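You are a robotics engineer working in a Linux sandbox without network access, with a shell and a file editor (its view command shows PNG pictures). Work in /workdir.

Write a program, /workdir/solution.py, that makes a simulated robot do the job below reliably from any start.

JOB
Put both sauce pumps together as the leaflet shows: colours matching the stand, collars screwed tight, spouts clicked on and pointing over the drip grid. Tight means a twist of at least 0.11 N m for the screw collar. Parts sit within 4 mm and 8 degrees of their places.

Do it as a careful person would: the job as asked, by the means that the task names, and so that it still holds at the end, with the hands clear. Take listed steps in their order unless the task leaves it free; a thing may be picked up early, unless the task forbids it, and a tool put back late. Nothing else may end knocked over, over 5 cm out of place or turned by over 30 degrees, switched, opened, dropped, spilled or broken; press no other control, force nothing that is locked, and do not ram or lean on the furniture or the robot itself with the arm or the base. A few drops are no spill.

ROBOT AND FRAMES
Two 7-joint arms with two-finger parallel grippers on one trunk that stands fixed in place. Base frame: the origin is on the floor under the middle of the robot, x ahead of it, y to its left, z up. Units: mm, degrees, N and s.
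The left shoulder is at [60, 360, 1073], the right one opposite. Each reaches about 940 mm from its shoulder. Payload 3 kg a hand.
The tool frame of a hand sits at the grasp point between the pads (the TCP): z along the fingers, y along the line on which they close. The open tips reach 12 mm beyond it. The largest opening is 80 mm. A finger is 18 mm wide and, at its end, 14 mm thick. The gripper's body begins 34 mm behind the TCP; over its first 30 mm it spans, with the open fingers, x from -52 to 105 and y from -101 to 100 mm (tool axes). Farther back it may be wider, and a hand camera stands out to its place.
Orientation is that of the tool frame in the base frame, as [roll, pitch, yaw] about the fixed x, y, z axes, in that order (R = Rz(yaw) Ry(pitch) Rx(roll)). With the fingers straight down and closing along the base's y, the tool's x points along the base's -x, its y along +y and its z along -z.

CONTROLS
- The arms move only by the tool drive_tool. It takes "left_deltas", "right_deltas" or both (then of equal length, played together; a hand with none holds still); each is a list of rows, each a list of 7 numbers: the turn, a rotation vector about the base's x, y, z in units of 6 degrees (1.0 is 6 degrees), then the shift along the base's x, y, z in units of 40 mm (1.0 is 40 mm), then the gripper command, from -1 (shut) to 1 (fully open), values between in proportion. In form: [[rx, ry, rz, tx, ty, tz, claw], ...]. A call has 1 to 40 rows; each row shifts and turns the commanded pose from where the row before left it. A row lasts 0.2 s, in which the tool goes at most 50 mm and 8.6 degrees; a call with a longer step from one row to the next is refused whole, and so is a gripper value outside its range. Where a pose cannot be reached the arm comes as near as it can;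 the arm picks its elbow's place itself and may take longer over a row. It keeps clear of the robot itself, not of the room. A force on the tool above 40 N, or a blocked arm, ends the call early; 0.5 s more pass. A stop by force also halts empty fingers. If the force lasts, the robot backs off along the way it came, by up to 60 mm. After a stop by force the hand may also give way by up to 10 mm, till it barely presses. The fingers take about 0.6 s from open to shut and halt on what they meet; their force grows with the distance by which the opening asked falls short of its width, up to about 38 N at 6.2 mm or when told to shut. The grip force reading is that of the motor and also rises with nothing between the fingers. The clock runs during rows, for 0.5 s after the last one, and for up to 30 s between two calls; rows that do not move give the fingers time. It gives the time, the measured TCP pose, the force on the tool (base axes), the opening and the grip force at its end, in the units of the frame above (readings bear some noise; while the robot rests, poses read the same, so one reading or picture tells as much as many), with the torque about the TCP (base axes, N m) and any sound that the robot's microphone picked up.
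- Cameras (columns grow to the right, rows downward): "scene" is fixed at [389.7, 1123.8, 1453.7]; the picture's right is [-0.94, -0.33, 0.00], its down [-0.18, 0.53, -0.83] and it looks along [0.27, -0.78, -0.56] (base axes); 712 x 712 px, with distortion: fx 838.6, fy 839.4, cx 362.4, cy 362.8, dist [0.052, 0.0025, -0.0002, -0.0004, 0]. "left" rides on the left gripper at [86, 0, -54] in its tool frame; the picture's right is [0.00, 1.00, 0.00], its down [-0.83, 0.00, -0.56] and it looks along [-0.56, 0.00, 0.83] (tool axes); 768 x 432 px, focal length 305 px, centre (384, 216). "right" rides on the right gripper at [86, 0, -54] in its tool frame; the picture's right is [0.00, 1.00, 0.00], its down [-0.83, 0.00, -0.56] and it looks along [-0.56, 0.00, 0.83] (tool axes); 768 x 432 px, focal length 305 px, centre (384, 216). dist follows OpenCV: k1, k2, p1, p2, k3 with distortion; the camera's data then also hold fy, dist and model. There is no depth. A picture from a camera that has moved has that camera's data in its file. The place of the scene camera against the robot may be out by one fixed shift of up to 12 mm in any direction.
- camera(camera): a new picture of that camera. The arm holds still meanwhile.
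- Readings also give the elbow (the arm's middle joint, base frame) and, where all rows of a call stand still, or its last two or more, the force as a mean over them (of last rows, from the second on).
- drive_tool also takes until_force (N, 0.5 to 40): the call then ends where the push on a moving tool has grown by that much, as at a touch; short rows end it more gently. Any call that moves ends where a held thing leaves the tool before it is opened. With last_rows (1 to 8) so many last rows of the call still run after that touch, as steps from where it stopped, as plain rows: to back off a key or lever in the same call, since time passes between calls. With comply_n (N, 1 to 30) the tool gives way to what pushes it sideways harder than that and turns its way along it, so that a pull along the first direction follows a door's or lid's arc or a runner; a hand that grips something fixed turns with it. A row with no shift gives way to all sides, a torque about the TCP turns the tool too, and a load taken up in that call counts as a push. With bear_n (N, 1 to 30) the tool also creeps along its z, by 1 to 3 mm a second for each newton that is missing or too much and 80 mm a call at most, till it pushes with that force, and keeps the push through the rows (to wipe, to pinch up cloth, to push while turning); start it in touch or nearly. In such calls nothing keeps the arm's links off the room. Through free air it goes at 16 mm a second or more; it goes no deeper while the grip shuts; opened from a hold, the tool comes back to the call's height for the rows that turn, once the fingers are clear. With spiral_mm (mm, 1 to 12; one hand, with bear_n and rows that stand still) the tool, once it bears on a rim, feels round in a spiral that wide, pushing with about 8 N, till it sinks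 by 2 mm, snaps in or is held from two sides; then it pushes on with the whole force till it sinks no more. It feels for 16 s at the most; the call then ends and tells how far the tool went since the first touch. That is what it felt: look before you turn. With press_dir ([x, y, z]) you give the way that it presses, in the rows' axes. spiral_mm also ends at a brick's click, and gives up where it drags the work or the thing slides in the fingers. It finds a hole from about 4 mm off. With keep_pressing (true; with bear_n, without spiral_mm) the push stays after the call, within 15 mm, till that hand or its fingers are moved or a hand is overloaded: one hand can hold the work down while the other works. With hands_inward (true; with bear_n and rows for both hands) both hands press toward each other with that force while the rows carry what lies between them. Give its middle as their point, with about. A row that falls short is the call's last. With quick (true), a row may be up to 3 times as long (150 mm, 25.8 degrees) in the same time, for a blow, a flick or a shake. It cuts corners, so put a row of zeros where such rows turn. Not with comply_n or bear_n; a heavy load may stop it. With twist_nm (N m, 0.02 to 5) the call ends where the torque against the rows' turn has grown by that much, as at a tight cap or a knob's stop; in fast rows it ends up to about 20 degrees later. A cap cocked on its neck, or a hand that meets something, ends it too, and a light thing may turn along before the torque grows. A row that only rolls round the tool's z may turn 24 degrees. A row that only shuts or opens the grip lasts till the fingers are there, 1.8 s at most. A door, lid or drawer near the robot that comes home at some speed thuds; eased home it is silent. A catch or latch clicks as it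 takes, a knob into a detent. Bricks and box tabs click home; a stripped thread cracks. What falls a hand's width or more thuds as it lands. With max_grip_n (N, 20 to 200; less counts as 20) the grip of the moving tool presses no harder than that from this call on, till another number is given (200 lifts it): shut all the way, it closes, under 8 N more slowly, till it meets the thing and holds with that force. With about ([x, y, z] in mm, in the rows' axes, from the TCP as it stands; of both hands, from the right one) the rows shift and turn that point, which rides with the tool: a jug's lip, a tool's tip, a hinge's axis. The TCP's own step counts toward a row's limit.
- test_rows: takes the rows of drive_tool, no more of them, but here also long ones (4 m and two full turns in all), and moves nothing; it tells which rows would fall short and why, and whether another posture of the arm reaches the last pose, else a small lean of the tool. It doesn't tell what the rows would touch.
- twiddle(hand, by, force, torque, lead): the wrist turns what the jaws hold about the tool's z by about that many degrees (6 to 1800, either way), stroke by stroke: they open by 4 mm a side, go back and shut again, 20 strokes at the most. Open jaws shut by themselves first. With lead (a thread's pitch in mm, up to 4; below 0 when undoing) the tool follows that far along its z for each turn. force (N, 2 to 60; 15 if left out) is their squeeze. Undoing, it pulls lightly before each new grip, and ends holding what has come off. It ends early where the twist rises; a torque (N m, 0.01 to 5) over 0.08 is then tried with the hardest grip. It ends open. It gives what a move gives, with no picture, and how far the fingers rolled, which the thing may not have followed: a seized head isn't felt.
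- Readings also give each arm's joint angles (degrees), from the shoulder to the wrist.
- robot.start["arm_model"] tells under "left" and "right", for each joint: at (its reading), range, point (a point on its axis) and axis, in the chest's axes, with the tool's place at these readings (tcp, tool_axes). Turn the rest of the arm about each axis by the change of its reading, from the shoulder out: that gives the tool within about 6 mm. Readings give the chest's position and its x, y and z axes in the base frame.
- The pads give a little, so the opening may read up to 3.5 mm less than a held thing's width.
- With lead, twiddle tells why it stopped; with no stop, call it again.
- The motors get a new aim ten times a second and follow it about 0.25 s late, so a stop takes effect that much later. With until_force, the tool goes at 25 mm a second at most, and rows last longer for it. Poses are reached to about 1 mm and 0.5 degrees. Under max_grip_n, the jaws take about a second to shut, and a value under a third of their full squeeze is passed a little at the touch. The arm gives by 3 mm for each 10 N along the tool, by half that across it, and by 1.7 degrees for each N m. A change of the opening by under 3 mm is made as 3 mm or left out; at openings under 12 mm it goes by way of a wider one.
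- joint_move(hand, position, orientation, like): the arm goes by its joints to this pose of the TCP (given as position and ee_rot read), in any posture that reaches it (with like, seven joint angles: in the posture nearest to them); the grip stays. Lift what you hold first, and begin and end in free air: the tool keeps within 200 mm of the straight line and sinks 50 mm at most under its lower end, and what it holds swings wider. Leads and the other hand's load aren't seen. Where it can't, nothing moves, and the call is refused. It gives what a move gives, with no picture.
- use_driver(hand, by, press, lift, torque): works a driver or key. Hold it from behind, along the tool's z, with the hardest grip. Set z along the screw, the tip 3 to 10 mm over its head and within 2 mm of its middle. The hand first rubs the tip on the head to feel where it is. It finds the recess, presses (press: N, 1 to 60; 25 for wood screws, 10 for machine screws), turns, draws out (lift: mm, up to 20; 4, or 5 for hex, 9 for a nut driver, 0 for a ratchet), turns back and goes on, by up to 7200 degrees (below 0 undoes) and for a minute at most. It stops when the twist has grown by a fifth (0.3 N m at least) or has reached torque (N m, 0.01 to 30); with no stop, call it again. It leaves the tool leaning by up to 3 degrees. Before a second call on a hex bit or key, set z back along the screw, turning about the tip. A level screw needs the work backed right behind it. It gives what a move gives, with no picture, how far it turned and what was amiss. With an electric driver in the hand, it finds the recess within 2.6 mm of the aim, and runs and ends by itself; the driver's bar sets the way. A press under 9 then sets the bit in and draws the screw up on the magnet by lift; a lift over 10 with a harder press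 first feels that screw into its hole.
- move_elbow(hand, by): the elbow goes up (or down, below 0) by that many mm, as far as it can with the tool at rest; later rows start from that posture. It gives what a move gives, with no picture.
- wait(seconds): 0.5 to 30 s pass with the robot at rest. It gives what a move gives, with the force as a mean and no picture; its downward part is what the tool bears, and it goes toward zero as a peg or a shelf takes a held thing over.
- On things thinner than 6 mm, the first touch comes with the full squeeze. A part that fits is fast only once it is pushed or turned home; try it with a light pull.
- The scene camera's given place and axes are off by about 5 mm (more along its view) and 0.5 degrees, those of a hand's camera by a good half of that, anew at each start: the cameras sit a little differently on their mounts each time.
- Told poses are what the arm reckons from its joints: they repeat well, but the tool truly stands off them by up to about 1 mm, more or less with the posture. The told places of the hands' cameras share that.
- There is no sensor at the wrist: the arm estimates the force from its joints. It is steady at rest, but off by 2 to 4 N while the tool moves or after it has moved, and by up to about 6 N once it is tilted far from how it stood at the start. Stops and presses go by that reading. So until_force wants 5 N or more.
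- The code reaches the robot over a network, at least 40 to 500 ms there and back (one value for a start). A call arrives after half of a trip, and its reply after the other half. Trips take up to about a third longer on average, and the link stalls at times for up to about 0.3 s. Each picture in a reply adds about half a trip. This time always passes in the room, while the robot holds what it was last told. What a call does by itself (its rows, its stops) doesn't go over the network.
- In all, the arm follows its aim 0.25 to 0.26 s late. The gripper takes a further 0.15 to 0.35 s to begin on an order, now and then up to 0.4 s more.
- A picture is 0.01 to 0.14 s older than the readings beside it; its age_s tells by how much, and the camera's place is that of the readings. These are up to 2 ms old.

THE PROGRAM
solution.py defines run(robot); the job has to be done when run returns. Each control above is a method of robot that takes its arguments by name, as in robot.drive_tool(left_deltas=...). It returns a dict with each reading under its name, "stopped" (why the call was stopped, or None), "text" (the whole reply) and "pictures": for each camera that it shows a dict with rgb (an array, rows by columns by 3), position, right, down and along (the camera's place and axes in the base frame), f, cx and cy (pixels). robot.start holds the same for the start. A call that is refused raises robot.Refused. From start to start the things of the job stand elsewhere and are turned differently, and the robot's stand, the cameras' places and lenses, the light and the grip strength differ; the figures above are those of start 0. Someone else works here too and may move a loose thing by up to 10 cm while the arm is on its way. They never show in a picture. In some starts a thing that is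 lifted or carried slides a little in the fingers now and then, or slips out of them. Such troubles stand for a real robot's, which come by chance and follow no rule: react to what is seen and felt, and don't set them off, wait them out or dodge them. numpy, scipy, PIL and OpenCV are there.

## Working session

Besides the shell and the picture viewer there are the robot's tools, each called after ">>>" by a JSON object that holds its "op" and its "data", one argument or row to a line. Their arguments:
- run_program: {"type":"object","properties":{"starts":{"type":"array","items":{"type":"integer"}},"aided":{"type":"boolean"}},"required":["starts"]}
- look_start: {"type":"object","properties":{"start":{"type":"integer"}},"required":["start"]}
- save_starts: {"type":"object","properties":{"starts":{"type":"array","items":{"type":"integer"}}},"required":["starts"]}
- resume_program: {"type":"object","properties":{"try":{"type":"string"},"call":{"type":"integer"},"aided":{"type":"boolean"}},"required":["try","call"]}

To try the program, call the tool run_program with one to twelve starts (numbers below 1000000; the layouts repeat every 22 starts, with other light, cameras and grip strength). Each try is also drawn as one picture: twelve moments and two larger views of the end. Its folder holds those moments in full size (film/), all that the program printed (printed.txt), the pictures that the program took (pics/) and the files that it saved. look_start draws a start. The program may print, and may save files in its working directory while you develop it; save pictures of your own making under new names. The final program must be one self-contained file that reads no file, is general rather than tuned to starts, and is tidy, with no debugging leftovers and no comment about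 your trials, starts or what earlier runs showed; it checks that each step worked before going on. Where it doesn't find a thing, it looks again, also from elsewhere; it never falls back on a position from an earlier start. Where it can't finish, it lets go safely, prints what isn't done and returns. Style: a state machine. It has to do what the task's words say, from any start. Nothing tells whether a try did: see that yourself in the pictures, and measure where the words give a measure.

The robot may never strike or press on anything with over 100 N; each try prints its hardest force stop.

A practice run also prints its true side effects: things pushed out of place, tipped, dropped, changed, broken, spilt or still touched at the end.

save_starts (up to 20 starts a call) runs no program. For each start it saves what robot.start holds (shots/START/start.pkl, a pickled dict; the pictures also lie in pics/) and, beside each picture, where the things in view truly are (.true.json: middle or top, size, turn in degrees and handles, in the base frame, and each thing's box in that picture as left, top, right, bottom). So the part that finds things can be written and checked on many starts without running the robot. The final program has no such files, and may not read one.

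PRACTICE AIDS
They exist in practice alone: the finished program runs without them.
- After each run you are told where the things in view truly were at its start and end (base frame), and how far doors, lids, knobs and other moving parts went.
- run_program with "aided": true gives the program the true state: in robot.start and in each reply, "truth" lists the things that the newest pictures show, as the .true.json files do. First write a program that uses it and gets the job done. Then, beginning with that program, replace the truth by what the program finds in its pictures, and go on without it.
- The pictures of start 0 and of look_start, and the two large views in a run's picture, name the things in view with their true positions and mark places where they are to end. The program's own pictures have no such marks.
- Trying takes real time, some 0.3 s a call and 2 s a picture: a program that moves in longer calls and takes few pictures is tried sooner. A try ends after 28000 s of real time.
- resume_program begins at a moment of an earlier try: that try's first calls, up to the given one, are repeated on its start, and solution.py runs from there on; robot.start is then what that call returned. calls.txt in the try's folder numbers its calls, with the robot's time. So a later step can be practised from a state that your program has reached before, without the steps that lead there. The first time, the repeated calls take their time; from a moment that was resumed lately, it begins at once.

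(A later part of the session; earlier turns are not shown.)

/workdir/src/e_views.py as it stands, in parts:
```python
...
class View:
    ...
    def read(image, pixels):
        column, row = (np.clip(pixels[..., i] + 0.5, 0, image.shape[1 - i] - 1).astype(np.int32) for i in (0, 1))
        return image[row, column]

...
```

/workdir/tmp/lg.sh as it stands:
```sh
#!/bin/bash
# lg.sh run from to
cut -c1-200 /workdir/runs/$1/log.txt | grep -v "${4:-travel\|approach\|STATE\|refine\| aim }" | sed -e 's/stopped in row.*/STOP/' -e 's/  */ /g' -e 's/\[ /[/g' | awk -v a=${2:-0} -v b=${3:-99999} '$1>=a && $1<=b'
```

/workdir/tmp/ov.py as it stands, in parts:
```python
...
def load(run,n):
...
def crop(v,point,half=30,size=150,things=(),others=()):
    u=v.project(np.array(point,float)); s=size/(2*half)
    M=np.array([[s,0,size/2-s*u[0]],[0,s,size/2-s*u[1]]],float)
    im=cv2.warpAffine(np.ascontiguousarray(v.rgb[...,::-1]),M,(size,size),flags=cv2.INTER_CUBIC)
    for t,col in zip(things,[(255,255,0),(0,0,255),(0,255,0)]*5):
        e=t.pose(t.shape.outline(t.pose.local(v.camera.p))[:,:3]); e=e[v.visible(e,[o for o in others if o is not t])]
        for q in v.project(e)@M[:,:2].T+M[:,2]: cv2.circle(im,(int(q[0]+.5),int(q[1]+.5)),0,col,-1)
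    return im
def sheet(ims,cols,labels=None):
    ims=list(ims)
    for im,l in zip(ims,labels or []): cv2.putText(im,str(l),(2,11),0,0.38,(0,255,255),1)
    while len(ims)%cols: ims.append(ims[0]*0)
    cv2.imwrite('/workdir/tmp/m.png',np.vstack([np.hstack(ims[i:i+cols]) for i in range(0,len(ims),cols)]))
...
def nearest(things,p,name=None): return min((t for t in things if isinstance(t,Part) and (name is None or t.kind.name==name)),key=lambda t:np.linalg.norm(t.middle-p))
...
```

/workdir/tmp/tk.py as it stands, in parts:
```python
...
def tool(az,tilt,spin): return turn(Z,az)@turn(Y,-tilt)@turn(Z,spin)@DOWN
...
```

```bash
cd /workdir && cat tmp/ov.py; grep twiddle runs/025_start238/log.txt | cut -c1-600
```

```text
"""offline access to the overlays' pickles"""
import sys,glob,pickle,re,types,os
os.environ['OMP_NUM_THREADS']='1'; os.environ['OPENBLAS_NUM_THREADS']='1'
src=''.join(open(f).read() for f in sorted(glob.glob('/workdir/src/*.py')))
def log(*a): pass
exec(compile(src,'src','exec'))
np.set_printoptions(precision=1,suppress=True,linewidth=200)
KINDS={k.name:k for k in SEARCH_ORDER}
def load(run,n):
    d=pickle.load(open(f'/workdir/runs/{run}/ov/{int(n):03d}.pkl','rb'))
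    rgb=cv2.imdecode(d['rgb'],1)[...,::-1]
    told,tool=Pose(*d['told']),Pose(*d['tool'])
    pic=dict(rgb=rgb,f=d['f'],cx=d['c'][0]+.5,cy=d['c'][1]+.5,position=told.p,right=told.R[:,0],down=told.R[:,1],along=told.R[:,2])
    m=Correction([3,3,5,.3,.3,.3]); m.pose=Pose(*d['mount'])
    v=View(pic,m,tool.inverse()@told,d['gap']); v.rgb=rgb; v.truth=d['truth']; v.held=d['held'] and Pose(*d['held']); v.table=d['table']
    things=[]
    for name,p,R in d['things']:
        things.append(Part(KINDS[name],Pose(p,R)) if name in KINDS else Thing(dict(stand=STAND,leaflet=LEAFLET,rack0=RACKS[0],rack1=RACKS[1])[name],Pose(p,R)))
    return v,things
def crop(v,point,half=30,size=150,things=(),others=()):
    u=v.project(np.array(point,float)); s=size/(2*half)
    M=np.array([[s,0,size/2-s*u[0]],[0,s,size/2-s*u[1]]],float)
    im=cv2.warpAffine(np.ascontiguousarray(v.rgb[...,::-1]),M,(size,size),flags=cv2.INTER_CUBIC)
    for t,col in zip(things,[(255,255,0),(0,0,255),(0,255,0)]*5):
        e=t.pose(t.shape.outline(t.pose.local(v.camera.p))[:,:3]); e=e[v.visible(e,[o for o in others if o is not t])]
        for q in v.project(e)@M[:,:2].T+M[:,2]: cv2.circle(im,(int(q[0]+.5),int(q[1]+.5)),0,col,-1)
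    return im
def sheet(ims,cols,labels=None):
    ims=list(ims)
    for im,l in zip(ims,labels or []): cv2.putText(im,str(l),(2,11),0,0.38,(0,255,255),1)
    while len(ims)%cols: ims.append(ims[0]*0)
    cv2.imwrite('/workdir/tmp/m.png',np.vstack([np.hstack(ims[i:i+cols]) for i in range(0,len(ims),cols)]))
def lines(pattern,runs):
    for f in sorted(glob.glob(f'/workdir/runs/{runs}/log.txt')):
        for l in open(f):
            if re.search(pattern,l): yield f.split('/')[-2],l,[int(x) for x in re.findall(r'<(\d+)>',l)]
def vec(l,key='@'): return np.array(re.search(re.escape(key)+r'\[([^\]]*)\]',l).group(1).split(),float)
def nearest(things,p,name=None): return min((t for t in things if isinstance(t,Part) and (name is None or t.kind.name==name)),key=lambda t:np.linalg.norm(t.middle-p))
import json
def raw(run,call,gap=80):
    """the view taken by that call"""
    calls=[int(l.split()[0]) for l in open(f'/workdir/runs/{run}/calls.txt') if l.split()[-1]=='camera']
    files=sorted(glob.glob(f'/workdir/runs/{run}/pics/*.png'),key=lambda f:int(os.path.basename(f).split('_')[0]))[3:]
    f=files[calls.index(call)]; hand=f.split('_')[-1][:-4]; pic=json.load(open(f[:-3]+'json')); pic['rgb']=cv2.imread(f)[...,::-1]
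    for o in sorted(glob.glob(f'/workdir/runs/{run}/ov/*.pkl')):
        if hand in files[int(os.path.basename(o)[:3])-1]: break
    d=pickle.load(open(o,'rb')); m=Correction([3,3,5,.3,.3,.3]); m.pose=Pose(*d['mount'])
    v=View(pic,m,Pose(*d['tool']).inverse()@Pose(*d['told']),gap); v.rgb=pic['rgb']; return v
def cams(run,a,b): return [c for c in (int(l.split()[0]) for l in open(f'/workdir/runs/{run}/calls.txt') if l.split()[-1]=='camera') if a<c<=b]
def scene_of(run,n):
    v,things=load(run,n); sc=Scene(); sc.table=v.table
    sc.racks=[t for t in things if t.shape in RACKS]; sc.leaflets=[t for t in things if t.shape is LEAFLET]; sc.stand=[t for t in things if t.shape is STAND][0]
    sc.pumps=[Pump(sc.stand,x) for x in span(POCKET_X)]
    for t in things[:-1] if v.held else things:
        if isinstance(t,Part):
            q=sc.stand.pose.local(t.pose.p); on=[p for p in sc.pumps if np.hypot(q[0]-p.x,q[1]-POCKET_Y)<9]
            if on: on[0].parts[t.kind]=t
            else: sc.loose.append(t)
    return sc
706 #377 twiddle [-1.6  2.1  2.3] 4.00 [   3.3   64.9   26.    48.7  -25.5   66.7 -172.3] 54.50 ['fingers rolled: 360.0', 'strokes: 3']
738 #379 twiddle [-2.2  0.2  2.1] 4.02 [   3.7   64.5   25.1   49.2  -25.    66.3 -172.1] 54.60 ['fingers rolled: 360.0', 'strokes: 3']
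770 #381 twiddle [-0.6  0.3  0.7] 4.50 [   3.7   64.6   24.8   49.3  -24.4   65.5 -172.5] 55.40 ['fingers rolled: 360.0', 'strokes: 3']
796 #383 twiddle [-3.4 -5.7  3.9] 3.91 [   4.8   64.8   24.1   48.3  -24.    66.7 -171.8] 55.30 ['fingers rolled: 120.0', 'strokes: 2']
818 #385 twiddle [0.  1.3 1.6] 4.28 [   6.9   64.1   18.4   48.5  -18.5   65.4 -132. ] 55.20 ['fingers rolled: 12.0', 'strokes: 2', 'stopped: the twist at the wrist rose to the torque asked for']
929 #435 twiddle [-0.  -0.2 -2.5] 0.10 [  -6.9   48.6   33.3   82.3  -29.1   57.7 -165.1] 55.50 ['fingers rolled: 360.0', 'strokes: 3']
960 #437 twiddle [ 0.3 -0.2 -2.8] 0.14 [  -6.8   48.8   33.3   82.1  -29.3   58.  -164.9] 55.50 ['fingers rolled: 360.0', 'strokes: 3']
991 #439 twiddle [-1.   0.3 -2. ] 0.20 [  -7.1   48.5   33.4   82.7  -29.4   57.7 -164.5] 56.00 ['fingers rolled: 360.0', 'strokes: 3']
1013 #441 twiddle [ 0.3 -0.  -0.2] 0.20 [  -8.2   49.2   35.1   82.4  -30.8   58.  -174. ] 54.70 ['fingers rolled: 2.0', 'strokes: 2', 'stopped: the twist at the wrist rose to the torque asked for']
```

```bash
cd /workdir && cat src/d_kinematics.py; grep -h twiddle runs/020_start18/log.txt | cut -c1-250; bash tmp/lg.sh 025_start237 500 640 "refine\| aim " | cut -c1-220
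```

```text
# --------------------------------------------------------------------------
# The arms' kinematics
# --------------------------------------------------------------------------

SHOULDERS = {"left": np.array([60.0, 360, 1073]), "right": np.array([60.0, -360, 1073])}
JOINT_SIGNS = {"left": np.array([-1, 1, -1, 1, -1, 1, -1]), "right": np.ones(7)}
JOINT_RANGES = np.array([(-164, 164), (-99, 99), (-164, 164), (6, 174), (-164, 164), (-33, 179), (-209, 119)])
UPPER_ARM, FOREARM, WRIST = np.array([(82.5, 0, 316), (-82.5, 0, 384), (-88, 0, 207)])
LONGEST_STRETCH = 715.0
DOWN = np.diag([-1.0, 1, -1])


def turns(axis, radians):
    """A stack of rotations about the y (1) or the z (2) axis."""
    i, j = (axis + 1) % 3, (axis + 2) % 3
    out = np.zeros(np.shape(radians) + (3, 3))
    out[..., axis, axis] = 1
    out[..., i, i] = out[..., j, j] = np.cos(radians)
    out[..., j, i] = np.sin(radians)
    out[..., i, j] = -out[..., j, i]
    return out


def forward(hand, joints):
    """Elbows, wrists, the wrists' hinge axes and the tool's places and rotations for rows of joint angles."""
    q = np.radians(joints * JOINT_SIGNS[hand]).T
    upper = turns(2, q[0]) @ turns(1, q[1]) @ turns(2, q[2])
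    lower = upper @ turns(1, q[3])
    end = lower @ turns(2, q[4]) @ turns(1, q[5])
    elbow = SHOULDERS[hand] + upper @ UPPER_ARM
    wrist = elbow + lower @ FOREARM
    return elbow, wrist, end[..., 1], wrist + end @ WRIST, end @ turns(2, q[6])


def postures(hand, places, rotations):
    """For each tool pose the most comfortable joint angles and their strain (infinite if out of reach)."""
    rolls = np.radians(np.arange(-199, 110, 4.0)) * JOINT_SIGNS[hand][6]
    reach = np.einsum("nij,ni->nj", rotations, places - SHOULDERS[hand])
    wrist = np.einsum("kij,nj->nki", turns(2, rolls), reach) - WRIST
    stretch = np.linalg.norm(wrist, axis=2)
    a, b = np.linalg.norm(UPPER_ARM), np.linalg.norm(FOREARM)
    slant, bend = np.arctan2(UPPER_ARM[0], UPPER_ARM[2]), np.arctan2(FOREARM[0], FOREARM[2])
    q4 = slant - bend + np.arccos(np.clip((stretch ** 2 - a * a - b * b) / (2 * a * b), -1, 1))
    side, ahead = a * np.sin(slant - q4) + FOREARM[0], a * np.cos(slant - q4) + FOREARM[2]
    pose, roll = np.nonzero((stretch < LONGEST_STRETCH) & (np.abs(wrist[..., 1]) < np.abs(side)))
    pose, roll = np.tile(pose, 2), np.tile(roll, 2)
    wrist, stretch, q4, side, ahead = (v[pose, roll] for v in (wrist, stretch, q4, side, ahead))
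    q5 = np.arcsin(-wrist[:, 1] / side)
    q5[len(q5) // 2:] = np.pi - q5[len(q5) // 2:]
    q6 = np.arctan2(side * np.cos(q5), ahead) - np.arctan2(wrist[:, 0], wrist[:, 2])
    upper = rotations[pose] @ turns(2, -rolls[roll]) @ turns(1, -q6) @ turns(2, -q5) @ turns(1, -q4)
    flip = np.where(upper[:, 2, 0] > 0, -1, 1)
    joints = wrap(np.degrees(np.stack([np.arctan2(flip * upper[:, 1, 2], flip * upper[:, 0, 2]),
                                       flip * np.arccos(np.clip(upper[:, 2, 2], -1, 1)),
                                       np.arctan2(flip * upper[:, 2, 1], -flip * upper[:, 2, 0]),
                                       q4, q5, q6, q6], 1)))
    joints[:, 6] = np.degrees(rolls[roll])
    joints *= JOINT_SIGNS[hand]
    room = np.minimum(joints - JOINT_RANGES[:, 0], JOINT_RANGES[:, 1] - joints)
    strain = (4 * upper[:, 2, 1] ** 2 + (joints[:, 2] / 120) ** 2 + (joints[:, 4] / 90) ** 2
              + (np.maximum(stretch - 670, 0) / 35) ** 4 + (np.maximum(28 - room, 0) ** 2).sum(1) / 500)
    strain[(room.min(1) < 8) | (upper[:, 2] @ UPPER_ARM < -100)] = np.inf
    order = np.argsort(-strain)
    best, least = np.zeros((len(places), 7)), np.full(len(places), np.inf)
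    best[pose[order]], least[pose[order]] = joints[order], strain[order]
    return best, least


def posture(hand, pose):
    joints, strain = postures(hand, pose.p[None], pose.R[None])
    return joints[0] if np.isfinite(strain[0]) else None
819 #436 twiddle [-1.8  2.1  0.2] 4.10 [   3.1   65.1   26.1   48.7  -25.4   66.3 -172. ] 56.20 ['fingers rolled: 360.0', 'strokes: 3']
850 #438 twiddle [-2.4  1.7  0.5] 4.20 [   3.4   64.7   25.3   49.3  -24.7   65.9 -172.1] 55.60 ['fingers rolled: 360.0', 'strokes: 3']
881 #440 twiddle [-2.3  1.9  0.3] 4.20 [   3.6   64.5   24.9   49.5  -24.7   65.8 -172. ] 54.00 ['fingers rolled: 360.0', 'strokes: 3']
903 #442 twiddle [-0.4  0.4 -0.3] 4.17 [   6.7   64.9   19.    47.4  -18.7   65.8 -129.8] 54.80 ['fingers rolled: 2.0', 'strokes: 2', 'stopped: the twist at the wrist rose to the torque asked for']
996 #487 twiddle [-1.3 -0.8 -2.2] 0.36 [  -7.2   48.5   33.6   82.9  -29.8   57.4 -164.3] 55.60 ['fingers rolled: 360.0', 'strokes: 3']
1026 #489 twiddle [-0.8 -0.1 -2.7] 0.28 [  -7.3   48.8   33.7   82.3  -29.4   58.  -164.9] 55.60 ['fingers rolled: 360.0', 'strokes: 3']
1057 #491 twiddle [ 0.2  0.1 -2.3] 0.51 [  -7.4   48.6   33.7   82.9  -29.6   57.  -164.9] 55.40 ['fingers rolled: 360.0', 'strokes: 3']
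1078 #493 twiddle [-0.1 -0.2  0.3] 0.32 [  -2.3   46.7   26.9   82.6  -23.4   56.6 -127.9] 55.40 ['fingers rolled: 9.0', 'strokes: 2', 'stopped: the twist at the wrist rose to the torque asked for']
500 #311 touch [789.2 137.6 899.7] [-1.9 0.7 -0.9]
500 #311 inserted 10.21 [-1.9 0.7 -0.9] STOP
501 #312 SETBACK the spring did not go in
501 #312 STATE recover spring
501 #312 STATE fit_part spring
504 #314 refused 3 [-0.4 47.8 10.3 67. 45.4 74.6 71.7] [34.2 49.3 -9.5 64.1 -44.7 77.1 -71. ]
507 #315 refused 2 [15.9 48.5 2.1 65.5 -1.3 75.9 0.9] [34.2 49.3 -9.5 64.1 -44.7 77.1 -71. ]
510 #317 travel left [786.8 132.2 991.1] 953.80 [33.8 49. -9. 64.4 -45.2 77. -70.9] 0.55 None
512 #319 follow 0.83 0.54 0.67 0.75 [-0.3 0.4 -9.8] [0.2 0.1 0. ]
512 #319 load spring@[788.2 134.6 933.7] T0.1 14.80 <92>
512 #319 track [745. 155.8 740.3] -51.82 463 0.78
514 #320 approach [0.3 -0.4 -1.1] [0. 1.3 -1.7] None
514 #321 follow 0.83 0.54 0.73 0.78 [-0. -0.5 -11.2] [-0.3 0.1 0. ]
514 #321 load spring@[789. 134.2 910.7] T0.4 14.80 <93>
514 #321 track [745.2 155.6 740.8] -51.86 451 0.80
516 #322 approach [-0.2 -0.1 0.6] [-0.5 1.6 -1.9] None
516 #323 follow 0.83 0.56 0.74 0.78 [0.1 -0.6 -12. ] [-0.2 0. 0.1]
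516 #323 load spring@[788.9 134.1 894.2] T0.1 14.80 <94>
516 #323 track [745.1 155.6 740.7] -51.81 450 0.78
518 #324 approach [-0.2 0.3 0.6] [-0.3 0.4 -1.7] None
520 #325 inserted 0.31 [0.7 1.9 -1.1] None
524 #328 STATE choose spring
524 #328 STATE inspect_bore spring
525 #329 travel left [761.4 86.1 906.6] 865.00 [26.2 46.9 0.3 74.2 -29.2 60.4 -78.8] 0.70 None
526 #331 track [745.2 156.3 740.7] -51.91 588 0.76
526 #331 bore spring 0.40 <95>
526 #331 SETBACK the spring is not clearly seen in its place
526 #331 STATE recover spring
526 #331 STATE choose spring
526 #331 STATE inspect_bore spring
528 #332 travel left [761.8 87.2 916.6] 865.00 [26.1 46. 0.4 74.2 -29. 61.2 -79.3] 0.58 None
528 #333 track [745.1 155.9 740.7] -51.84 599 0.78
528 #333 bore spring 0.40 <96>
528 #333 SETBACK the spring is not clearly seen in its place
528 #333 STATE recover spring
528 #333 STATE choose spring
528 #333 STATE inspect_bore spring
529 #334 travel left [754. 74.6 937.1] 865.00 [26.7 44.1 -1.7 73.5 -15.5 62.2 -87.1] 0.57 None
529 #335 track [745.2 156.4 740.5] -51.86 542 0.77
529 #335 bore spring 0.41 <97>
529 #335 SETBACK the spring is not in its place
529 #335 STATE recover spring
529 #335 STATE choose spring
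529 #335 STATE search spring
530 #336 travel left [788.8 211.3 932.8] 865.00 [12.1 43.5 -0.7 74.2 0.6 62.3 -78.9] 0.76 None
533 #338 travel left [830.7 145.8 943.1] 865.00 [19.5 50.7 -4.8 62.6 -2.1 58.2 -147.2] 1.19 None
537 #340 travel left [714.6 154.4 933.5] 865.00 [20.5 32.2 -3.7 93.4 2.6 54.5 1. ] 0.14 None
540 #342 travel left [750. 67.9 933.5] 865.00 [27. 45. -5.9 71.8 4.6 63.5 80.8] 0.79 None
540 #343 hint spring [636.4 299.9 757.8] 0.42 -0.29
540 #343 hint spring [655.5 299.4 756.8] 0.38 -0.23
540 #343 hint spring [658.3 0.1 754.3] 0.31 -0.31
540 #343 hint spring [630.8 306.6 744.5] 0.46 -0.32
540 #343 hint spring [656.8 305.1 745. ] 0.40 -0.40
540 #343 hint spring [661.1 -0. 754.4] 0.29 -0.24
540 #343 hint spring [658.5 297.4 760. ] 0.39 -0.16
540 #343 hint spring [631.6 299.1 759.7] 0.38 -0.23
540 #343 hint spring [669.5 10. 747. ] 0.32 -0.17
545 #344 travel left [430.4 649.4 1030.2] 865.00 [-29.6 -10.5 -8.2 136.8 -1.8 53.7 -6.6] 2.01 None
548 #345 travel right [595.2 98.1 1008.6] 865.00 [38.7 30.9 2.4 84. -1.6 65.1 41.8] 0.81 None
552 #348 travel right [596.3 -101.7 1008.1] 865.00 [27. 11.7 -1.3 113. 0.5 55.4 25.4] 2.84 None
554 #350 travel right [595.9 -301.9 1008.5] 865.00 [27.8 2.7 -21.8 125.2 1.5 52.2 4.9] 4.53 None
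556 #352 travel right [746. -252.4 1009.5] 865.00 [8.6 28.8 0.5 87.1 -0.5 64. 9.1] 0.37 None
558 #354 travel right [715.8 -1.1 1008.9] 865.00 [27.8 40.8 1.4 67.5 -1.2 71.8 29.2] 0.35 None
561 #356 travel right [675.2 77.5 1008.5] 865.00 [63.8 53.7 -50.9 62. 39.2 80.2 109.9] 2.45 None
563 #358 travel right [725.2 -102.4 1008.8] 865.00 [35.4 34.2 -19. 80.6 11.8 67.2 104.9] 0.23 None
568 #360 travel right [726.1 -292.8 1008.8] 865.00 [1.2 24.2 5.4 94.5 -2.5 61.3 -82.5] 1.16 None
570 #362 travel right [715.8 -61.6 1008.6] 865.00 [26.6 34.5 -2.9 78. 1.8 67.7 -66.5] 1.54 None
573 #364 travel right [735.4 -122.8 1008.8] 865.00 [12.9 33.7 8.6 79.8 -5.2 67. -158.2] 3.48 None
577 #366 travel right [429.6 -649.7 1030.3] 865.00 [-30.2 -10.6 -7.8 136.9 -1.4 53.5 -6.9] 1.46 None
580 #367 travel left [595.1 697.8 1009. ] 865.00 [-36.6 18. 4.8 103.9 -1.8 58.3 -31.2] 0.41 None
582 #369 travel left [745.4 618.3 1008.4] 865.00 [-23.8 37.3 4.4 73.5 -2.9 69.5 -19.3] 0.58 None
584 #371 travel left [745.3 377.9 1009.4] 865.00 [2.3 27.3 -4.7 89.6 2.4 63.2 -3. ] 0.41 None
586 #373 travel left [596. 477.1 1008.4] 865.00 [-33.1 4.4 21.1 123.2 -2.2 52.6 -10.8] 0.37 None
588 #375 travel left [596.6 237.4 1008.4] 865.00 [10.6 4.3 2.3 122.9 -0.5 52.7 13.2] 0.30 None
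591 #377 travel left [726. 317.2 1009. ] 865.00 [6.3 23.9 -3. 94.9 1.3 61.3 93.1] 0.73 None
593 #379 travel left [696. 87.5 1008.7] 865.00 [43.2 30.7 -25.1 87.5 14. 65. 105.2] 1.03 None
599 #381 travel left [735.8 327.6 1008.7] 865.00 [1.5 25.6 1.5 92.2 -0.8 62.3 -86.9] 0.59 None
601 #383 travel left [725.4 698.6 1008.6] 865.00 [-30.6 40.8 5.5 67.7 -4. 71.8 -115.2] 0.48 None
604 #385 travel left [765.9 497.8 1009. ] 865.00 [-21.2 34.8 13.7 78.6 -8.5 67.7 -186.6] 1.06 None
606 #387 travel left [765.9 228.8 1009.5] 865.00 [12.8 33.8 -3. 79.2 1.8 67.1 -170.4] 2.09 None
606 #388 hint spring [602. 591.1 744.3] 0.52 -0.46
606 #388 hint spring [928.4 -268.7 753.4] 0.35 -0.58
606 #388 hint spring [601.9 590.2 744.5] 0.49 -0.54
606 #388 hint spring [930.1 -272.5 750.8] 0.27 -0.40
606 #388 hint spring [602. 590.5 744.3] 0.53 -0.49
606 #388 hint spring [916.7 -272.6 743.6] 0.67 -0.93
611 #389 travel left [669.1 628. 932.2] 865.00 [-22.1 28.6 -1.8 99.4 0.8 51.8 -174.4] 1.33 None
614 #391 travel left [582.8 663.6 932.5] 865.00 [-24.2 19.2 -6.1 114.4 2.3 46.4 -106.4] 0.60 None
617 #393 travel left [525.5 590.7 933.5] 865.00 [-16.5 6.7 -9.9 132.7 1.9 40.7 -27.7] 4.76 None
620 #395 travel left [582.3 516.4 932.6] 865.00 [-9.3 10.5 -7.4 127.4 2.1 42.2 57. ] 0.48 None
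620 #396 hint spring [579.1 436.3 762.6] 0.34 -0.37
620 #396 hint spring [602.4 597.2 744.6] 0.27 -0.28
620 #396 hint spring [589.8 507. 758.1] 0.23 -0.36
620 #396 hint spring [578.8 433.4 763.6] 0.33 -0.31
620 #396 hint spring [590.1 514.3 758.1] 0.22 -0.34
620 #396 hint spring [601.7 586.3 747.9] 0.41 -0.76
620 #396 hint spring [579.3 438.8 762. ] 0.37 -0.45
620 #396 hint spring [603.2 597.4 746.4] 0.26 -0.27
620 #396 hint spring [582.7 505.8 760. ] 0.27 -0.48
625 #397 travel left [429.6 650.1 1029.6] 865.00 [-30.3 -10.5 -7.8 136.9 -1.4 53.5 -7.3] 1.46 None
628 #398 travel right [809. -273.2 918.7] 865.00 [4.9 40.8 2.4 84. -4. 45.2 9.3] 0.35 None
633 #400 travel right [893.5 -259.2 947.4] 865.00 [13.5 52. -6.6 65.4 -21.2 41.2 -126.2] 1.90 None
639 #402 travel right [903.6 -296.1 947.6] 865.00 [-2. 61.3 3.7 46.7 26.7 59.3 108.1] 2.85 None
639 #403 hint spring [749.8 -236.3 760.9] 0.63 0.10
639 #403 hint spring [745.9 -145.5 759.2] 0.49 -0.26
639 #403 hint spring [757.4 -234.8 771.2] 0.66 0.25
639 #403 hint spring [748. -144.3 753.8] 0.46 -0.31
639 #403 hint spring [754.1 -238.6 762.5] 0.69 0.25
639 #403 hint spring [734.8 -135.7 785. ] 0.29 -0.15
639 #403 STATE choose spring
639 #403 SETBACK no spring is to be found on the table; one may sit on the pump
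639 #403 STATE recover spring
639 #403 STATE choose spring
639 #403 STATE inspect_bore spring
```

```bash
cd /workdir && bash tmp/lg.sh 025_start237 455 501 "refine\| aim " | cut -c1-220; cat > tmp/y1.py <<'EOF'
exec(open('/workdir/tmp/ov.py').read())
run='025_start237'
ims=[];labs=[]
for n in range(84,98):
    try: v,th=load(run,n)
    except Exception: continue
    p=v.tool.p-8*Z if v.held else np.array([789,134,846.])
    ims.append(crop(v,p,60,300,things=[th[-1]] if v.held else [])); labs.append(n)
sheet(ims,5,labs)
EOF
python tmp/y1.py
```

```text
455 #282 inserted -0.28 [-0.4 1.2 0.5] None
459 #285 STATE choose spring
459 #285 STATE inspect_bore spring
460 #286 travel left [749. 270.8 916.3] 865.00 [5.7 36.9 -1.9 87.9 18.3 59.7 69.1] 0.37 None
462 #288 track [744.6 155.2 740.1] -51.56 353 0.86
462 #288 bore spring 0.97 <84>
462 #288 STATE advance spring
462 #288 STATE choose spring
462 #288 plan spring@[772.5 -68.8 765. ] T0.0 left 0.25 [0. 0. 31.7] 20.00 20.00 False 30.20 None
462 #288 STATE pick spring
469 #289 travel left [772.6 -69.3 897.5] 865.00 [27.8 55.1 5. 65.7 -5.7 39.3 -177.1] 3.93 None
469 #290 -> spring@[772.5 -66.7 765. ] T0.0 0.75 1.00 <85>
471 #292 -> spring@[772.4 -66.7 765. ] T0.0 0.62 1.00 <86>
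473 #293 approach [-0.2 -0.3 -0.1] [-0.4 2.1 0.7] None
474 #294 approach [-0.3 -0. 0.5] [0.2 2.3 0.4] None
475 #295 approach [-0. 0.5 -0.1] [-0.2 0.6 -0.3] None
477 #296 closed 14.90 15.20
477 #297 load spring@[772.5 -66.4 765. ] T0.1 14.90 <87>
480 #299 STATE fit_part spring
482 #300 travel left [788.3 131.8 946.4] 865.00 [15.9 36.6 1.9 90.6 -3.7 33. -174.8] 0.48 None
482 #301 follow 0.69 0.41 0.58 0.83 [-7.3 1.8 -4.8] [7.8 29.7 0.2]
482 #301 SLID
482 #301 load spring@[780.8 134.5 927.9] T30.9 14.80 <88>
482 #301 track [744.8 156.3 740.8] -51.53 743 0.80
482 #301 SETBACK the spring has turned between the fingers
482 #301 STATE recover spring
482 #301 STATE fit_part spring
482 #301 refused 3 [15.9 36.6 1.9 90.6 -3.7 33. -174.8] [0.2 50.3 9.7 67.5 46. 72.3 69. ]
492 #303 travel left [789. 137.4 953.9] 865.00 [0.1 50.4 9.9 67.5 45.9 72.4 68.8] 0.22 None
492 #304 load spring@[788.4 134.8 933.9] T0.2 14.80 <89>
492 #304 track [744.7 157.2 740. ] -51.86 301 0.85
494 #305 approach [0.2 0.5 0.1] [-0.9 2.2 -0.2] None
494 #306 load spring@[788.5 135.3 911.2] T0.2 14.80 <90>
494 #306 track [744.7 156.7 740.1] -51.92 291 0.88
496 #307 approach [0.5 -0.3 0.5] [-1. 1.7 0.5] None
496 #308 load spring@[788.6 134.1 893.4] T0.2 14.80 <91>
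496 #308 track [744.9 156.8 740.3] -52.00 290 0.90
497 #309 approach [-0.3 -0.1 -0.2] [-0.4 2.1 0.4] None
498 #310 touch [788.7 136.9 901.9] [-2.9 1.6 0.9]
500 #311 touch [789.2 137.6 899.7] [-1.9 0.7 -0.9]
500 #311 inserted 10.21 [-1.9 0.7 -0.9] STOP
501 #312 SETBACK the spring did not go in
501 #312 STATE recover spring
501 #312 STATE fit_part spring
```

View /workdir/tmp/m.png

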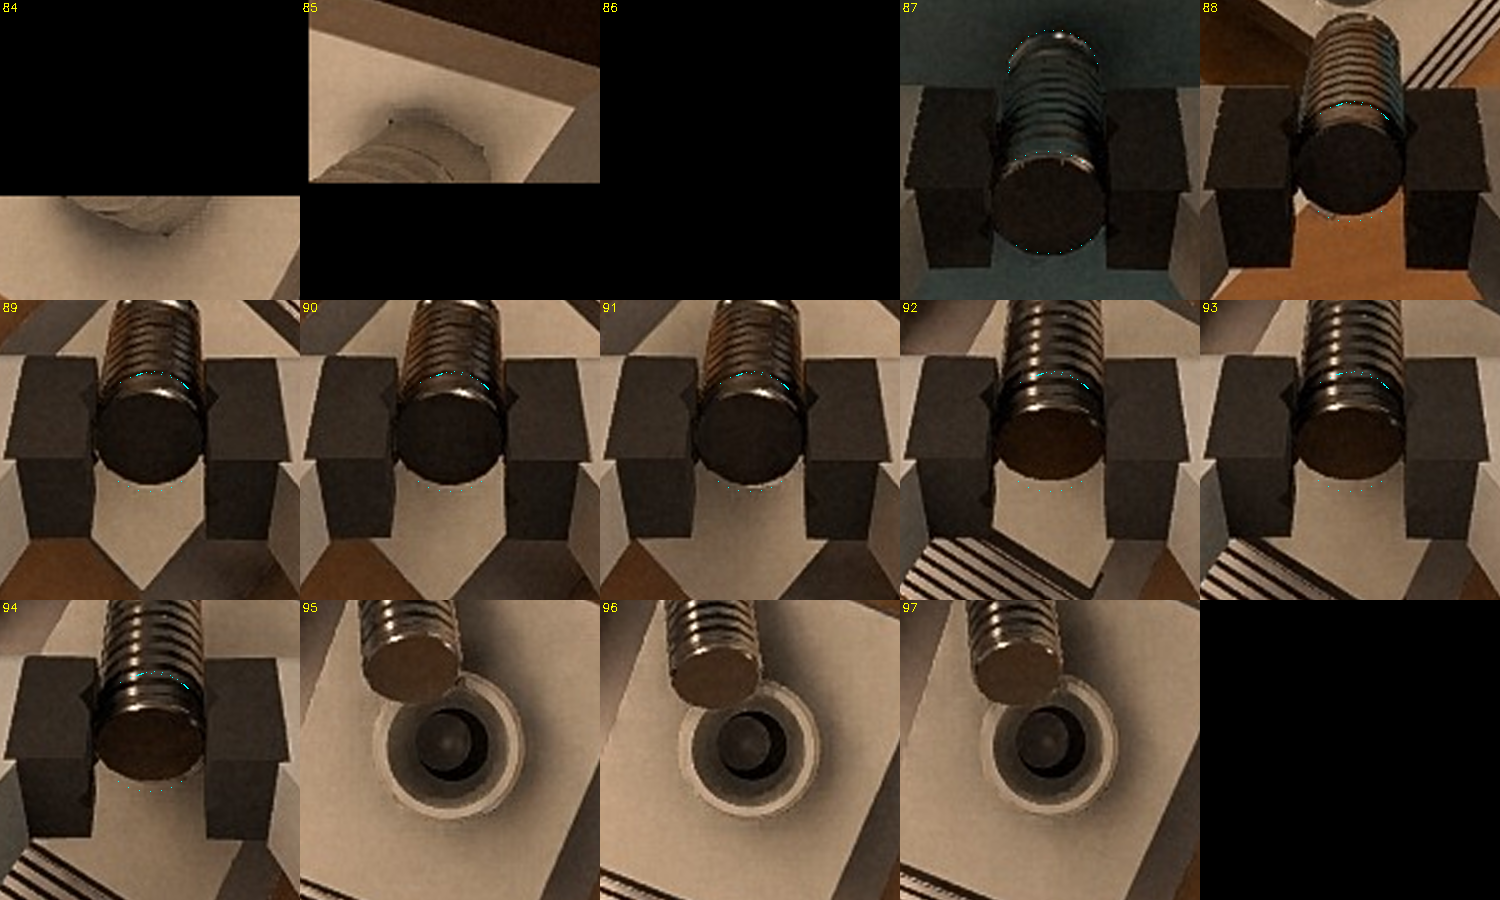

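```bash
cd /workdir
for s in 233 234 235 239 242 243; do echo "== $s"; grep -n -B7 SETBACK runs/025_start$s/log.txt | grep -v "STATE\|track\|^--" | cut -d- -f2- | cut -c1-190 | sed -e 's/  */ /g' -e 's/\[ /[/g' -e 's/stopped in row/STOP/'; done
```

```text
== 233
222 #129 follow 0.52 0.38 0.48 0.41 [0.2 0. 0.1] [0.1 -0.1 -0.4]
222 #129 load barrel@[792. 202.1 826.3] T0.5 24.80 <43>
225 #130 approach [0.6 0.4 1.3] [-0.6 0.8 1. ] None
226 #131 touch [793.6 202.3 872.1] [-1.1 0.6 0. ]
227 #132 touch [793.8 202.4 872.1] [-0.8 0. -0.3]
227 #132 inserted 7.67 [-0.8 0. -0.3] STOP 3 (left hand): the force on the tool changed by as much as was asked; the commanded pose now lies on the row's line, as far along as th
140:228 #133 SETBACK the barrel did not go in
237 #140 follow 0.52 0.35 0.49 0.41 [0.1 -0.2 -0.7] [0.4 -0.1 -0. ]
237 #140 load barrel@[792.3 202.7 827.1] T0.3 24.80 <46>
240 #141 approach [0.6 -0.4 1. ] [-0.3 0.4 0. ] None
241 #142 touch [794.6 201.8 872.3] [-1.2 0.8 -0.1]
242 #143 touch [794.3 201.8 872.3] [-1. 0.5 -0.4]
242 #143 inserted 7.46 [-1. 0.5 -0.4] STOP 3 (left hand): the force on the tool changed by as much as was asked; the commanded pose now lies on the row's line, as far along as th
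158:243 #144 SETBACK the barrel did not go in
252 #151 follow 0.52 0.34 0.49 0.40 [-0. -0.2 -0.7] [0.4 -0.1 0.1]
252 #151 load barrel@[792.7 200. 827. ] T0.4 24.80 <49>
255 #152 approach [0.4 0.5 0.7] [-1.2 0.1 1. ] None
256 #153 touch [793.9 201. 872.2] [-1.3 0.5 1.4]
257 #154 touch [793.9 201.1 872.2] [-1.5 0.5 1.9]
257 #154 inserted 7.34 [-1.5 0.5 1.9] STOP 3 (left hand): the force on the tool changed by as much as was asked; the commanded pose now lies on the row's line, as far along as th
176:258 #155 SETBACK the barrel did not go in
266 #162 follow 0.52 0.37 0.48 0.39 [-0. -0.3 -0.6] [0.4 -0.1 0.3]
266 #162 load barrel@[792.9 203.6 826.6] T0.1 24.80 <52>
269 #163 approach [0.5 -0.1 0.7] [-0.4 0.2 1.8] None
270 #164 touch [794.2 203.2 872.1] [-0.3 0. 0.9]
271 #165 touch [794.4 203.3 872.1] [-0.5 -0.3 1.6]
271 #165 inserted 7.33 [-0.5 -0.3 1.6] STOP 2 (left hand): the force on the tool changed by as much as was asked; the commanded pose now lies on the row's line, as far along as th
193:272 #166 SETBACK the barrel did not go in
638 #409 -> plunger@[725.2 -22. 779.7] T0.0 0.83 1.00 <116>
640 #411 -> plunger@[725.1 -21.5 779.7] T0.0 0.70 1.00 <117>
642 #412 approach [-0.4 -0.2 0.1] [-1.8 -1.4 0.9] None
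643 #413 approach [0.3 1.3 0.4] [-2.3 -0.2 1.4] None
644 #414 approach [-0.1 -0.1 -0.4] [-2.4 -1.4 0.6] None
646 #415 closed 9.80 9.70
646 #416 load plunger@[725. -21.9 780.3] T0.3 9.80 <118>
463:649 #419 SETBACK the plunger slipped out of the fingers
== 234
242 #140 approach [0.1 -0.4 0.1] [-1.6 0.6 0.5] None
243 #141 approach [-0. -0.1 -0.2] [-0.3 -0.5 0.9] None
244 #142 approach [-0. 0.2 0.7] [-2.2 0.8 1.1] None
245 #143 closed 25.20 26
245 #144 load barrel@[817.6 17.8 767.9] T73.2 25.20 <48>
250 #147 travel right [772.4 34.8 921.1] 885.83 [32. 51.4 -3.4 66.8 -3. 46.9 56.9] 72.03 STOP 2 (right hand): the held thing left the tool; the commanded pose is now the measu
157:250 #147 SETBACK the right arm was stopped on its way
159:250 #148 SETBACK the barrel slipped out of the fingers
== 235
59 #44 found ball@[777. 569.5 755. ] T0.0 0.60 0.64
59 #44 plan sesame oil jar@[863.5 568.9 793. ] T0.0 left 0.55 [0. 0. 74.] 20.00 20.00 False 71.00 None
92 #45 travel left [863.9 568.2 939.1] 865.00 [-25. 52.9 15.3 64.5 -8.2 44.9 -194.4] 0.97 None
92 #46 -> sesame oil jar@[862.6 567.4 793. ] T0.0 0.83 1.00 <22>
95 #48 -> sesame oil jar@[862.6 567.3 793. ] T0.0 0.03 1.00 <23>
48:95 #48 SETBACK the sesame oil jar is no longer where it was
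203 #114 approach [0.1 -0. 0.4] [-1.6 0.1 -0.3] None
204 #115 approach [0.3 -0.3 0.4] [-0.4 0.6 -0.4] None
206 #116 closed 55.80 56
206 #117 load soy sauce jar@[685.3 -28.3 792.8] T0.2 55.80 <42>
210 #120 >> heard: thud
210 #120 travel left [741.8 142.6 941.4] 865.00 [16.3 37.1 2.1 83.9 -2.3 59. -84.8] 17.80 stopped (left hand): the held thing left the tool; the commanded pose is now the measured 
122:210 #120 SETBACK the left arm was stopped on its way
124:211 #121 SETBACK the soy sauce jar slipped out of the fingers
== 239
368 #237 travel left [644.8 58.4 880. ] 865.00 [37.7 41.6 -4.4 85.8 -25. 71.5 -46.9] 0.49 None
368 #238 -> spring@[646.2 67.3 747.9] T91.1 0.76 1.00 <75>
370 #240 -> spring@[646.1 67.6 748.1] T91.7 0.68 1.00 <76>
372 #241 approach [0.2 0.3 -0. ] [1. 0.1 2.6] None
374 #242 approach [-0. -1.4 2.4] [0.9 -0.9 3. ] STOP 4 (left hand): the force on the tool changed by as much as was asked; the commanded pose now lies on the row's line, as f
375 #243 approach [-0. -1.4 2.2] [-0.3 -1.9 6. ] None
266:379 #246 SETBACK the spring could not be reached
407 #260 -> spring@[644.9 66.8 747.6] T89.8 0.68 1.00 <81>
410 #262 -> spring@[645.1 67. 747.7] T89.6 0.53 1.00 <82>
412 #263 approach [0.5 -0.6 -0.5] [-1.3 1.9 0.1] None
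413 #264 approach [0.6 -0.4 1.9] [-1.5 1.4 0.2] STOP 4 (right hand): the force on the tool changed by as much as was asked; the commanded pose now lies on the row's line, as 
414 #265 approach [0.1 -0.4 1.7] [-0.3 0.1 3.1] None
415 #266 approach [-0.3 -3.7 6.9] [-1.4 1.7 0.2] STOP 2 (right hand): the force on the tool changed by as much as was asked; the commanded pose now lies on the row's line, as 
416 #267 approach [-0.1 -3.7 7. ] [-1.3 0.5 0.7] STOP 2 (right hand): the force on the tool changed by as much as was asked; the commanded pose now lies on the row's line, as 
287:420 #270 SETBACK the spring could not be reached
== 242
249 #138 -> barrel@[784. -13.3 785.2] T106.8 0.48 1.00 <46>
252 #140 -> barrel@[784.1 -13.3 785.2] T106.8 0.55 1.00 <47>
255 #141 approach [-1. 1.7 0. ] [-0.8 0. 0.8] None
256 #142 approach [-0. -0.7 0. ] [-0.4 -0.5 0.6] None
258 #143 approach [0.3 -0.6 0. ] [-1.4 -1.8 1. ] None
259 #144 approach [0.8 0.4 0.2] [-0.4 -0.6 0.5] None
261 #145 closed 0.00 26.40
150:265 #148 SETBACK the barrel was not gripped as planned
956 #525 inspect soy sauce spout@[656.6 225.5 907.6] T1.8 0.63 [-0.9 -1.5 156.6] 86.55 <140> <141>
960 #526 travel left [650.4 251.4 968.2] 865.00 [15.4 15.4 -5.2 114.3 1.9 50.2 -66.7] 1.20 None
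963 #528 approach [1.7 -1. 14.5] [2.9 -0.5 4. ] STOP 11 (left hand): the force on the tool changed by as much as was asked; the commanded pose now lies on the row's line, as 
964 #529 approach [1.4 -0.2 14.8] [0.8 -0.1 3.6] STOP 3 (left hand): the force on the tool changed by as much as was asked; the commanded pose now lies on the row's line, as f
580:964 #529 SETBACK the soy sauce spout could not be reached
== 243
1019 #464 plan soy sauce spout@[764.1 -40.6 759. ] T0.0 left 1.06 [0. 0. 15.8] 10.00 10.00 False 35.00 None
1025 #465 travel left [738.1 -36. 889.4] 875.67 [30.4 49.8 0. 72.5 -1.4 47.9 -173.7] 2.73 None
1026 #467 -> soy sauce spout@[764.6 -39.6 759. ] T0.0 0.87 1.00 <128>
1029 #469 -> soy sauce spout@[764.6 -39.6 759. ] T0.0 0.00 1.00 <129>
528:1029 #469 SETBACK the soy sauce spout is no longer where it was
```

```bash
cd /workdir && F='s/  */ /g;s/\[ /[/g;s/stopped in row.*/STOP/'; bash tmp/lg.sh 025_start233 185 224 | cut -c1-170; echo; bash tmp/lg.sh 025_start242 205 300 | cut -c1-170; echo; bash tmp/lg.sh 025_start242 925 985 | cut -c1-170;  echo; bash tmp/lg.sh 025_start239 360 470 | grep -v track| cut -c1-170
```

```text
189 #109 track [746.4 220.7 739.6] -179.13 1442 0.69
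189 #109 inspect soy sauce jar@[700.5 200.4 793.2] T0.1 0.83 [0.2 -0.4 8.6] -0.50 <36> <37>
189 #109 plan barrel@[868.5 -120.2 768.4] T73.0 left 2.10 [0. 0. 104.7] 30.00 43.20 False 41.00 None
198 #111 -> barrel@[867.6 -120.3 768.4] T73.0 0.56 0.99 <38>
201 #113 -> barrel@[867.8 -120.3 768.4] T73.0 0.43 0.99 <39>
207 #117 closed 24.80 26
207 #118 load barrel@[867.2 -120. 768.1] T72.8 24.80 <40>
211 #121 refused 3 [31.4 61.3 -0.7 59.7 -17.6 17.2 -148.7] [1.3 43.8 6.1 68.6 27.4 71.8 -103. ]
217 #125 load barrel@[791.3 203.2 918.3] T0.4 24.80 <41>
217 #125 track [746.3 220.9 739.7] -179.11 263 0.87
221 #127 load barrel@[791.3 201.1 844.6] T0.4 24.80 <42>
221 #127 track [746.6 221.1 739.8] -178.94 474 0.74
222 #129 follow 0.52 0.38 0.48 0.41 [0.2 0. 0.1] [0.1 -0.1 -0.4]
222 #129 load barrel@[792. 202.1 826.3] T0.5 24.80 <43>
222 #129 track [746.6 220.9 739.8] -178.83 443 0.74

207 #112 closed 25.10 26
207 #113 load barrel@[945.6 377.4 792.9] T0.1 25.10 <40>
217 #119 load barrel@[665.8 163.1 917.9] T0.2 25.10 <41>
217 #119 track [677.2 211. 740.1] 100.74 292 0.79
221 #121 load barrel@[666. 162.7 844.8] T0.2 25.10 <42>
221 #121 track [677.2 211. 740.3] 100.62 277 0.84
223 #123 load barrel@[665.7 163.1 826.4] T0.4 25.10 <43>
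223 #123 track [677.2 210.9 740.4] 100.66 276 0.85
226 #125 touch [665.8 163.6 864.2] [0.6 -2. 3.2]
227 #126 touch [665.7 163.4 864.2] [1. -1.9 3.1]
227 #126 inserted -1.18 [1. -1.9 3.1] STOP
236 #134 track [677.1 211.4 740.7] 100.93 1191 0.69
236 #134 inspect barrel@[666.7 163.2 813.1] T0.9 0.73 [0.3 -1.4 19.5] -0.15 <44> <45>
236 #134 plan barrel@[784.3 -14. 785.2] T106.8 right 6.54 [3. 0. 46.] 120.00 13.17 False 41.40 [622.6 -172. 752.3]
249 #138 -> barrel@[784. -13.3 785.2] T106.8 0.48 1.00 <46>
252 #140 -> barrel@[784.1 -13.3 785.2] T106.8 0.55 1.00 <47>
261 #145 closed 0.00 26.40
265 #148 SETBACK the barrel was not gripped as planned
278 #158 found barrel@[833.6 16.7 767.8] T73.0 0.80 0.38
278 #158 plan barrel@[833.6 16.7 767.8] T73.0 left 1.42 [0. 0. 104.7] 30.00 42.97 False 41.00 None
285 #161 -> barrel@[834.3 15.6 767.8] T73.0 0.86 1.00 <52>
289 #163 -> barrel@[834.5 15.6 767.8] T73.0 0.81 1.00 <53>
295 #167 closed 24.30 26
295 #168 load barrel@[834.6 15.5 767.7] T73.0 24.30 <54>

926 #503 load soy sauce spout@[675.9 257.8 967.7] T0.3 27.40 <137>
926 #503 track [675.7 211. 740.2] 101.00 1188 0.75
926 #503 lean [0.2 -0.3 -0.4] 0.72 0.67
928 #505 load soy sauce spout@[675. 256. 948.1] T0.5 27.40 <138>
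928 #505 track [675.5 211. 740.3] 100.96 1124 0.74
930 #507 load soy sauce spout@[674.6 255.6 928.3] T0.3 27.40 <139>
930 #507 track [675.6 211.1 740.4] 100.99 1054 0.73
934 #511 inserted -1.12 [-1.8 -0.3 6.4] None
935 #512 pressed 3 [648.8 254.1 913.9] [-1.9 -0.6 9. ] 0 None
936 #513 pressed 6 [648.8 254.6 913.7] [-2.7 -1.1 13.1] 0 None
938 #514 pressed 9 [649.3 255.3 913. ] [-2.7 -0.6 16.1] 0 None
938 #515 pressed 12 [649.9 255.3 912.6] [-3. -0.4 18.7] 0 None
940 #516 >> heard: snap
940 #516 pressed 15 [649.7 255.3 911.6] [-2.2 -1.8 20.4] 1 None
956 #525 track [676.6 210.7 740.8] 100.59 2334 0.66
956 #525 inspect soy sauce spout@[656.6 225.5 907.6] T1.8 0.63 [-0.9 -1.5 156.6] 86.55 <140> <141>
960 #527 track [676.8 211.3 740.8] 100.86 1032 0.70
964 #529 SETBACK the soy sauce spout could not be reached
970 #535 track [677. 210.8 740.7] 100.78 2396 0.73
970 #535 inspect soy sauce spout@[676.9 255.7 907.5] T2.3 0.86 [-0.8 -1.4 156.7] 2.01 <143> <144>
978 #539 track [676.7 211. 740.5] 100.97 1918 0.75
978 #539 inspect sesame oil spout@[694.7 165.7 907.4] T2.4 0.82 [-0.8 -2.1 157. ] 2.30 <145> <146>
983 #540 cpu 116.24

365 #236 bore spring 0.97 <74>
365 #236 plan spring@[645.2 71.2 748. ] T88.8 left 2.94 [-8.2 0. 29. ] 60.00 31.24 False 30.20 None
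368 #238 -> spring@[646.2 67.3 747.9] T91.1 0.76 1.00 <75>
370 #240 -> spring@[646.1 67.6 748.1] T91.7 0.68 1.00 <76>
379 #246 SETBACK the spring could not be reached
398 #256 found spring@[646.4 71.3 747.6] T89.8 0.77 0.39
398 #256 plan spring@[646.4 71.3 747.6] T89.8 right 3.09 [-8.2 0. 29. ] 60.00 29.76 False 30.20 None
407 #260 -> spring@[644.9 66.8 747.6] T89.8 0.68 1.00 <81>
410 #262 -> spring@[645.1 67. 747.7] T89.6 0.53 1.00 <82>
420 #270 SETBACK the spring could not be reached
439 #280 found spring@[646.1 71.7 747.9] T88.8 0.79 0.43
439 #280 plan spring@[646.1 71.7 747.9] T88.8 right 3.33 [7.3 0. 26.9] 75.00 16.20 False 30.20 None
450 #284 -> spring@[645.3 71.3 747.9] T91.1 0.73 1.00 <87>
453 #286 -> spring@[645.6 71.2 747.8] T90.8 0.70 0.93 <88>
459 #290 closed 14.90 15.20
459 #291 load spring@[645.8 70.9 747.6] T90.8 14.90 <89>
468 #297 follow 0.47 0.33 0.42 0.66 [0.1 0.4 -2.5] [0.1 0.1 0. ]
468 #297 SLID
468 #297 load spring@[667.5 252.4 930.3] T0.3 14.90 <90>
470 #299 load spring@[664.9 252.2 911.7] T0.4 14.90 <91>
```

```bash
cd /workdir && cat > tmp/y1.py <<'EOF'
exec(open('/workdir/tmp/ov.py').read())
ims=[];labs=[]
for run,n,p,half in [('025_start233',38,(868,-120,768),70),('025_start233',39,(868,-120,768),100),('025_start233',40,(868,-120,768),140),('025_start233',43,(792,202,826),140),
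   ('025_start242',46,(800,0,775),110),('025_start242',47,(800,0,775),150),('025_start242',140,(650,253,900),120),('025_start242',141,(650,253,900),120),
   ('025_start239',75,(646,70,748),50),('025_start239',76,(646,70,748),70),('025_start239',81,(646,70,748),50),('025_start239',82,(646,70,748),70)]:
    v,th=load(run,n)
    ims.append(crop(v,p,half,380,things=[nearest(th,np.array(p))])); labs.append(f'{run[-3:]} {n}')
sheet(ims,4,labs)
EOF
python tmp/y1.py; head -16 runs/025_start242/log.txt | grep barrel;  head -16 runs/025_start233/log.txt | grep barrel
```

```text
(no output)
```

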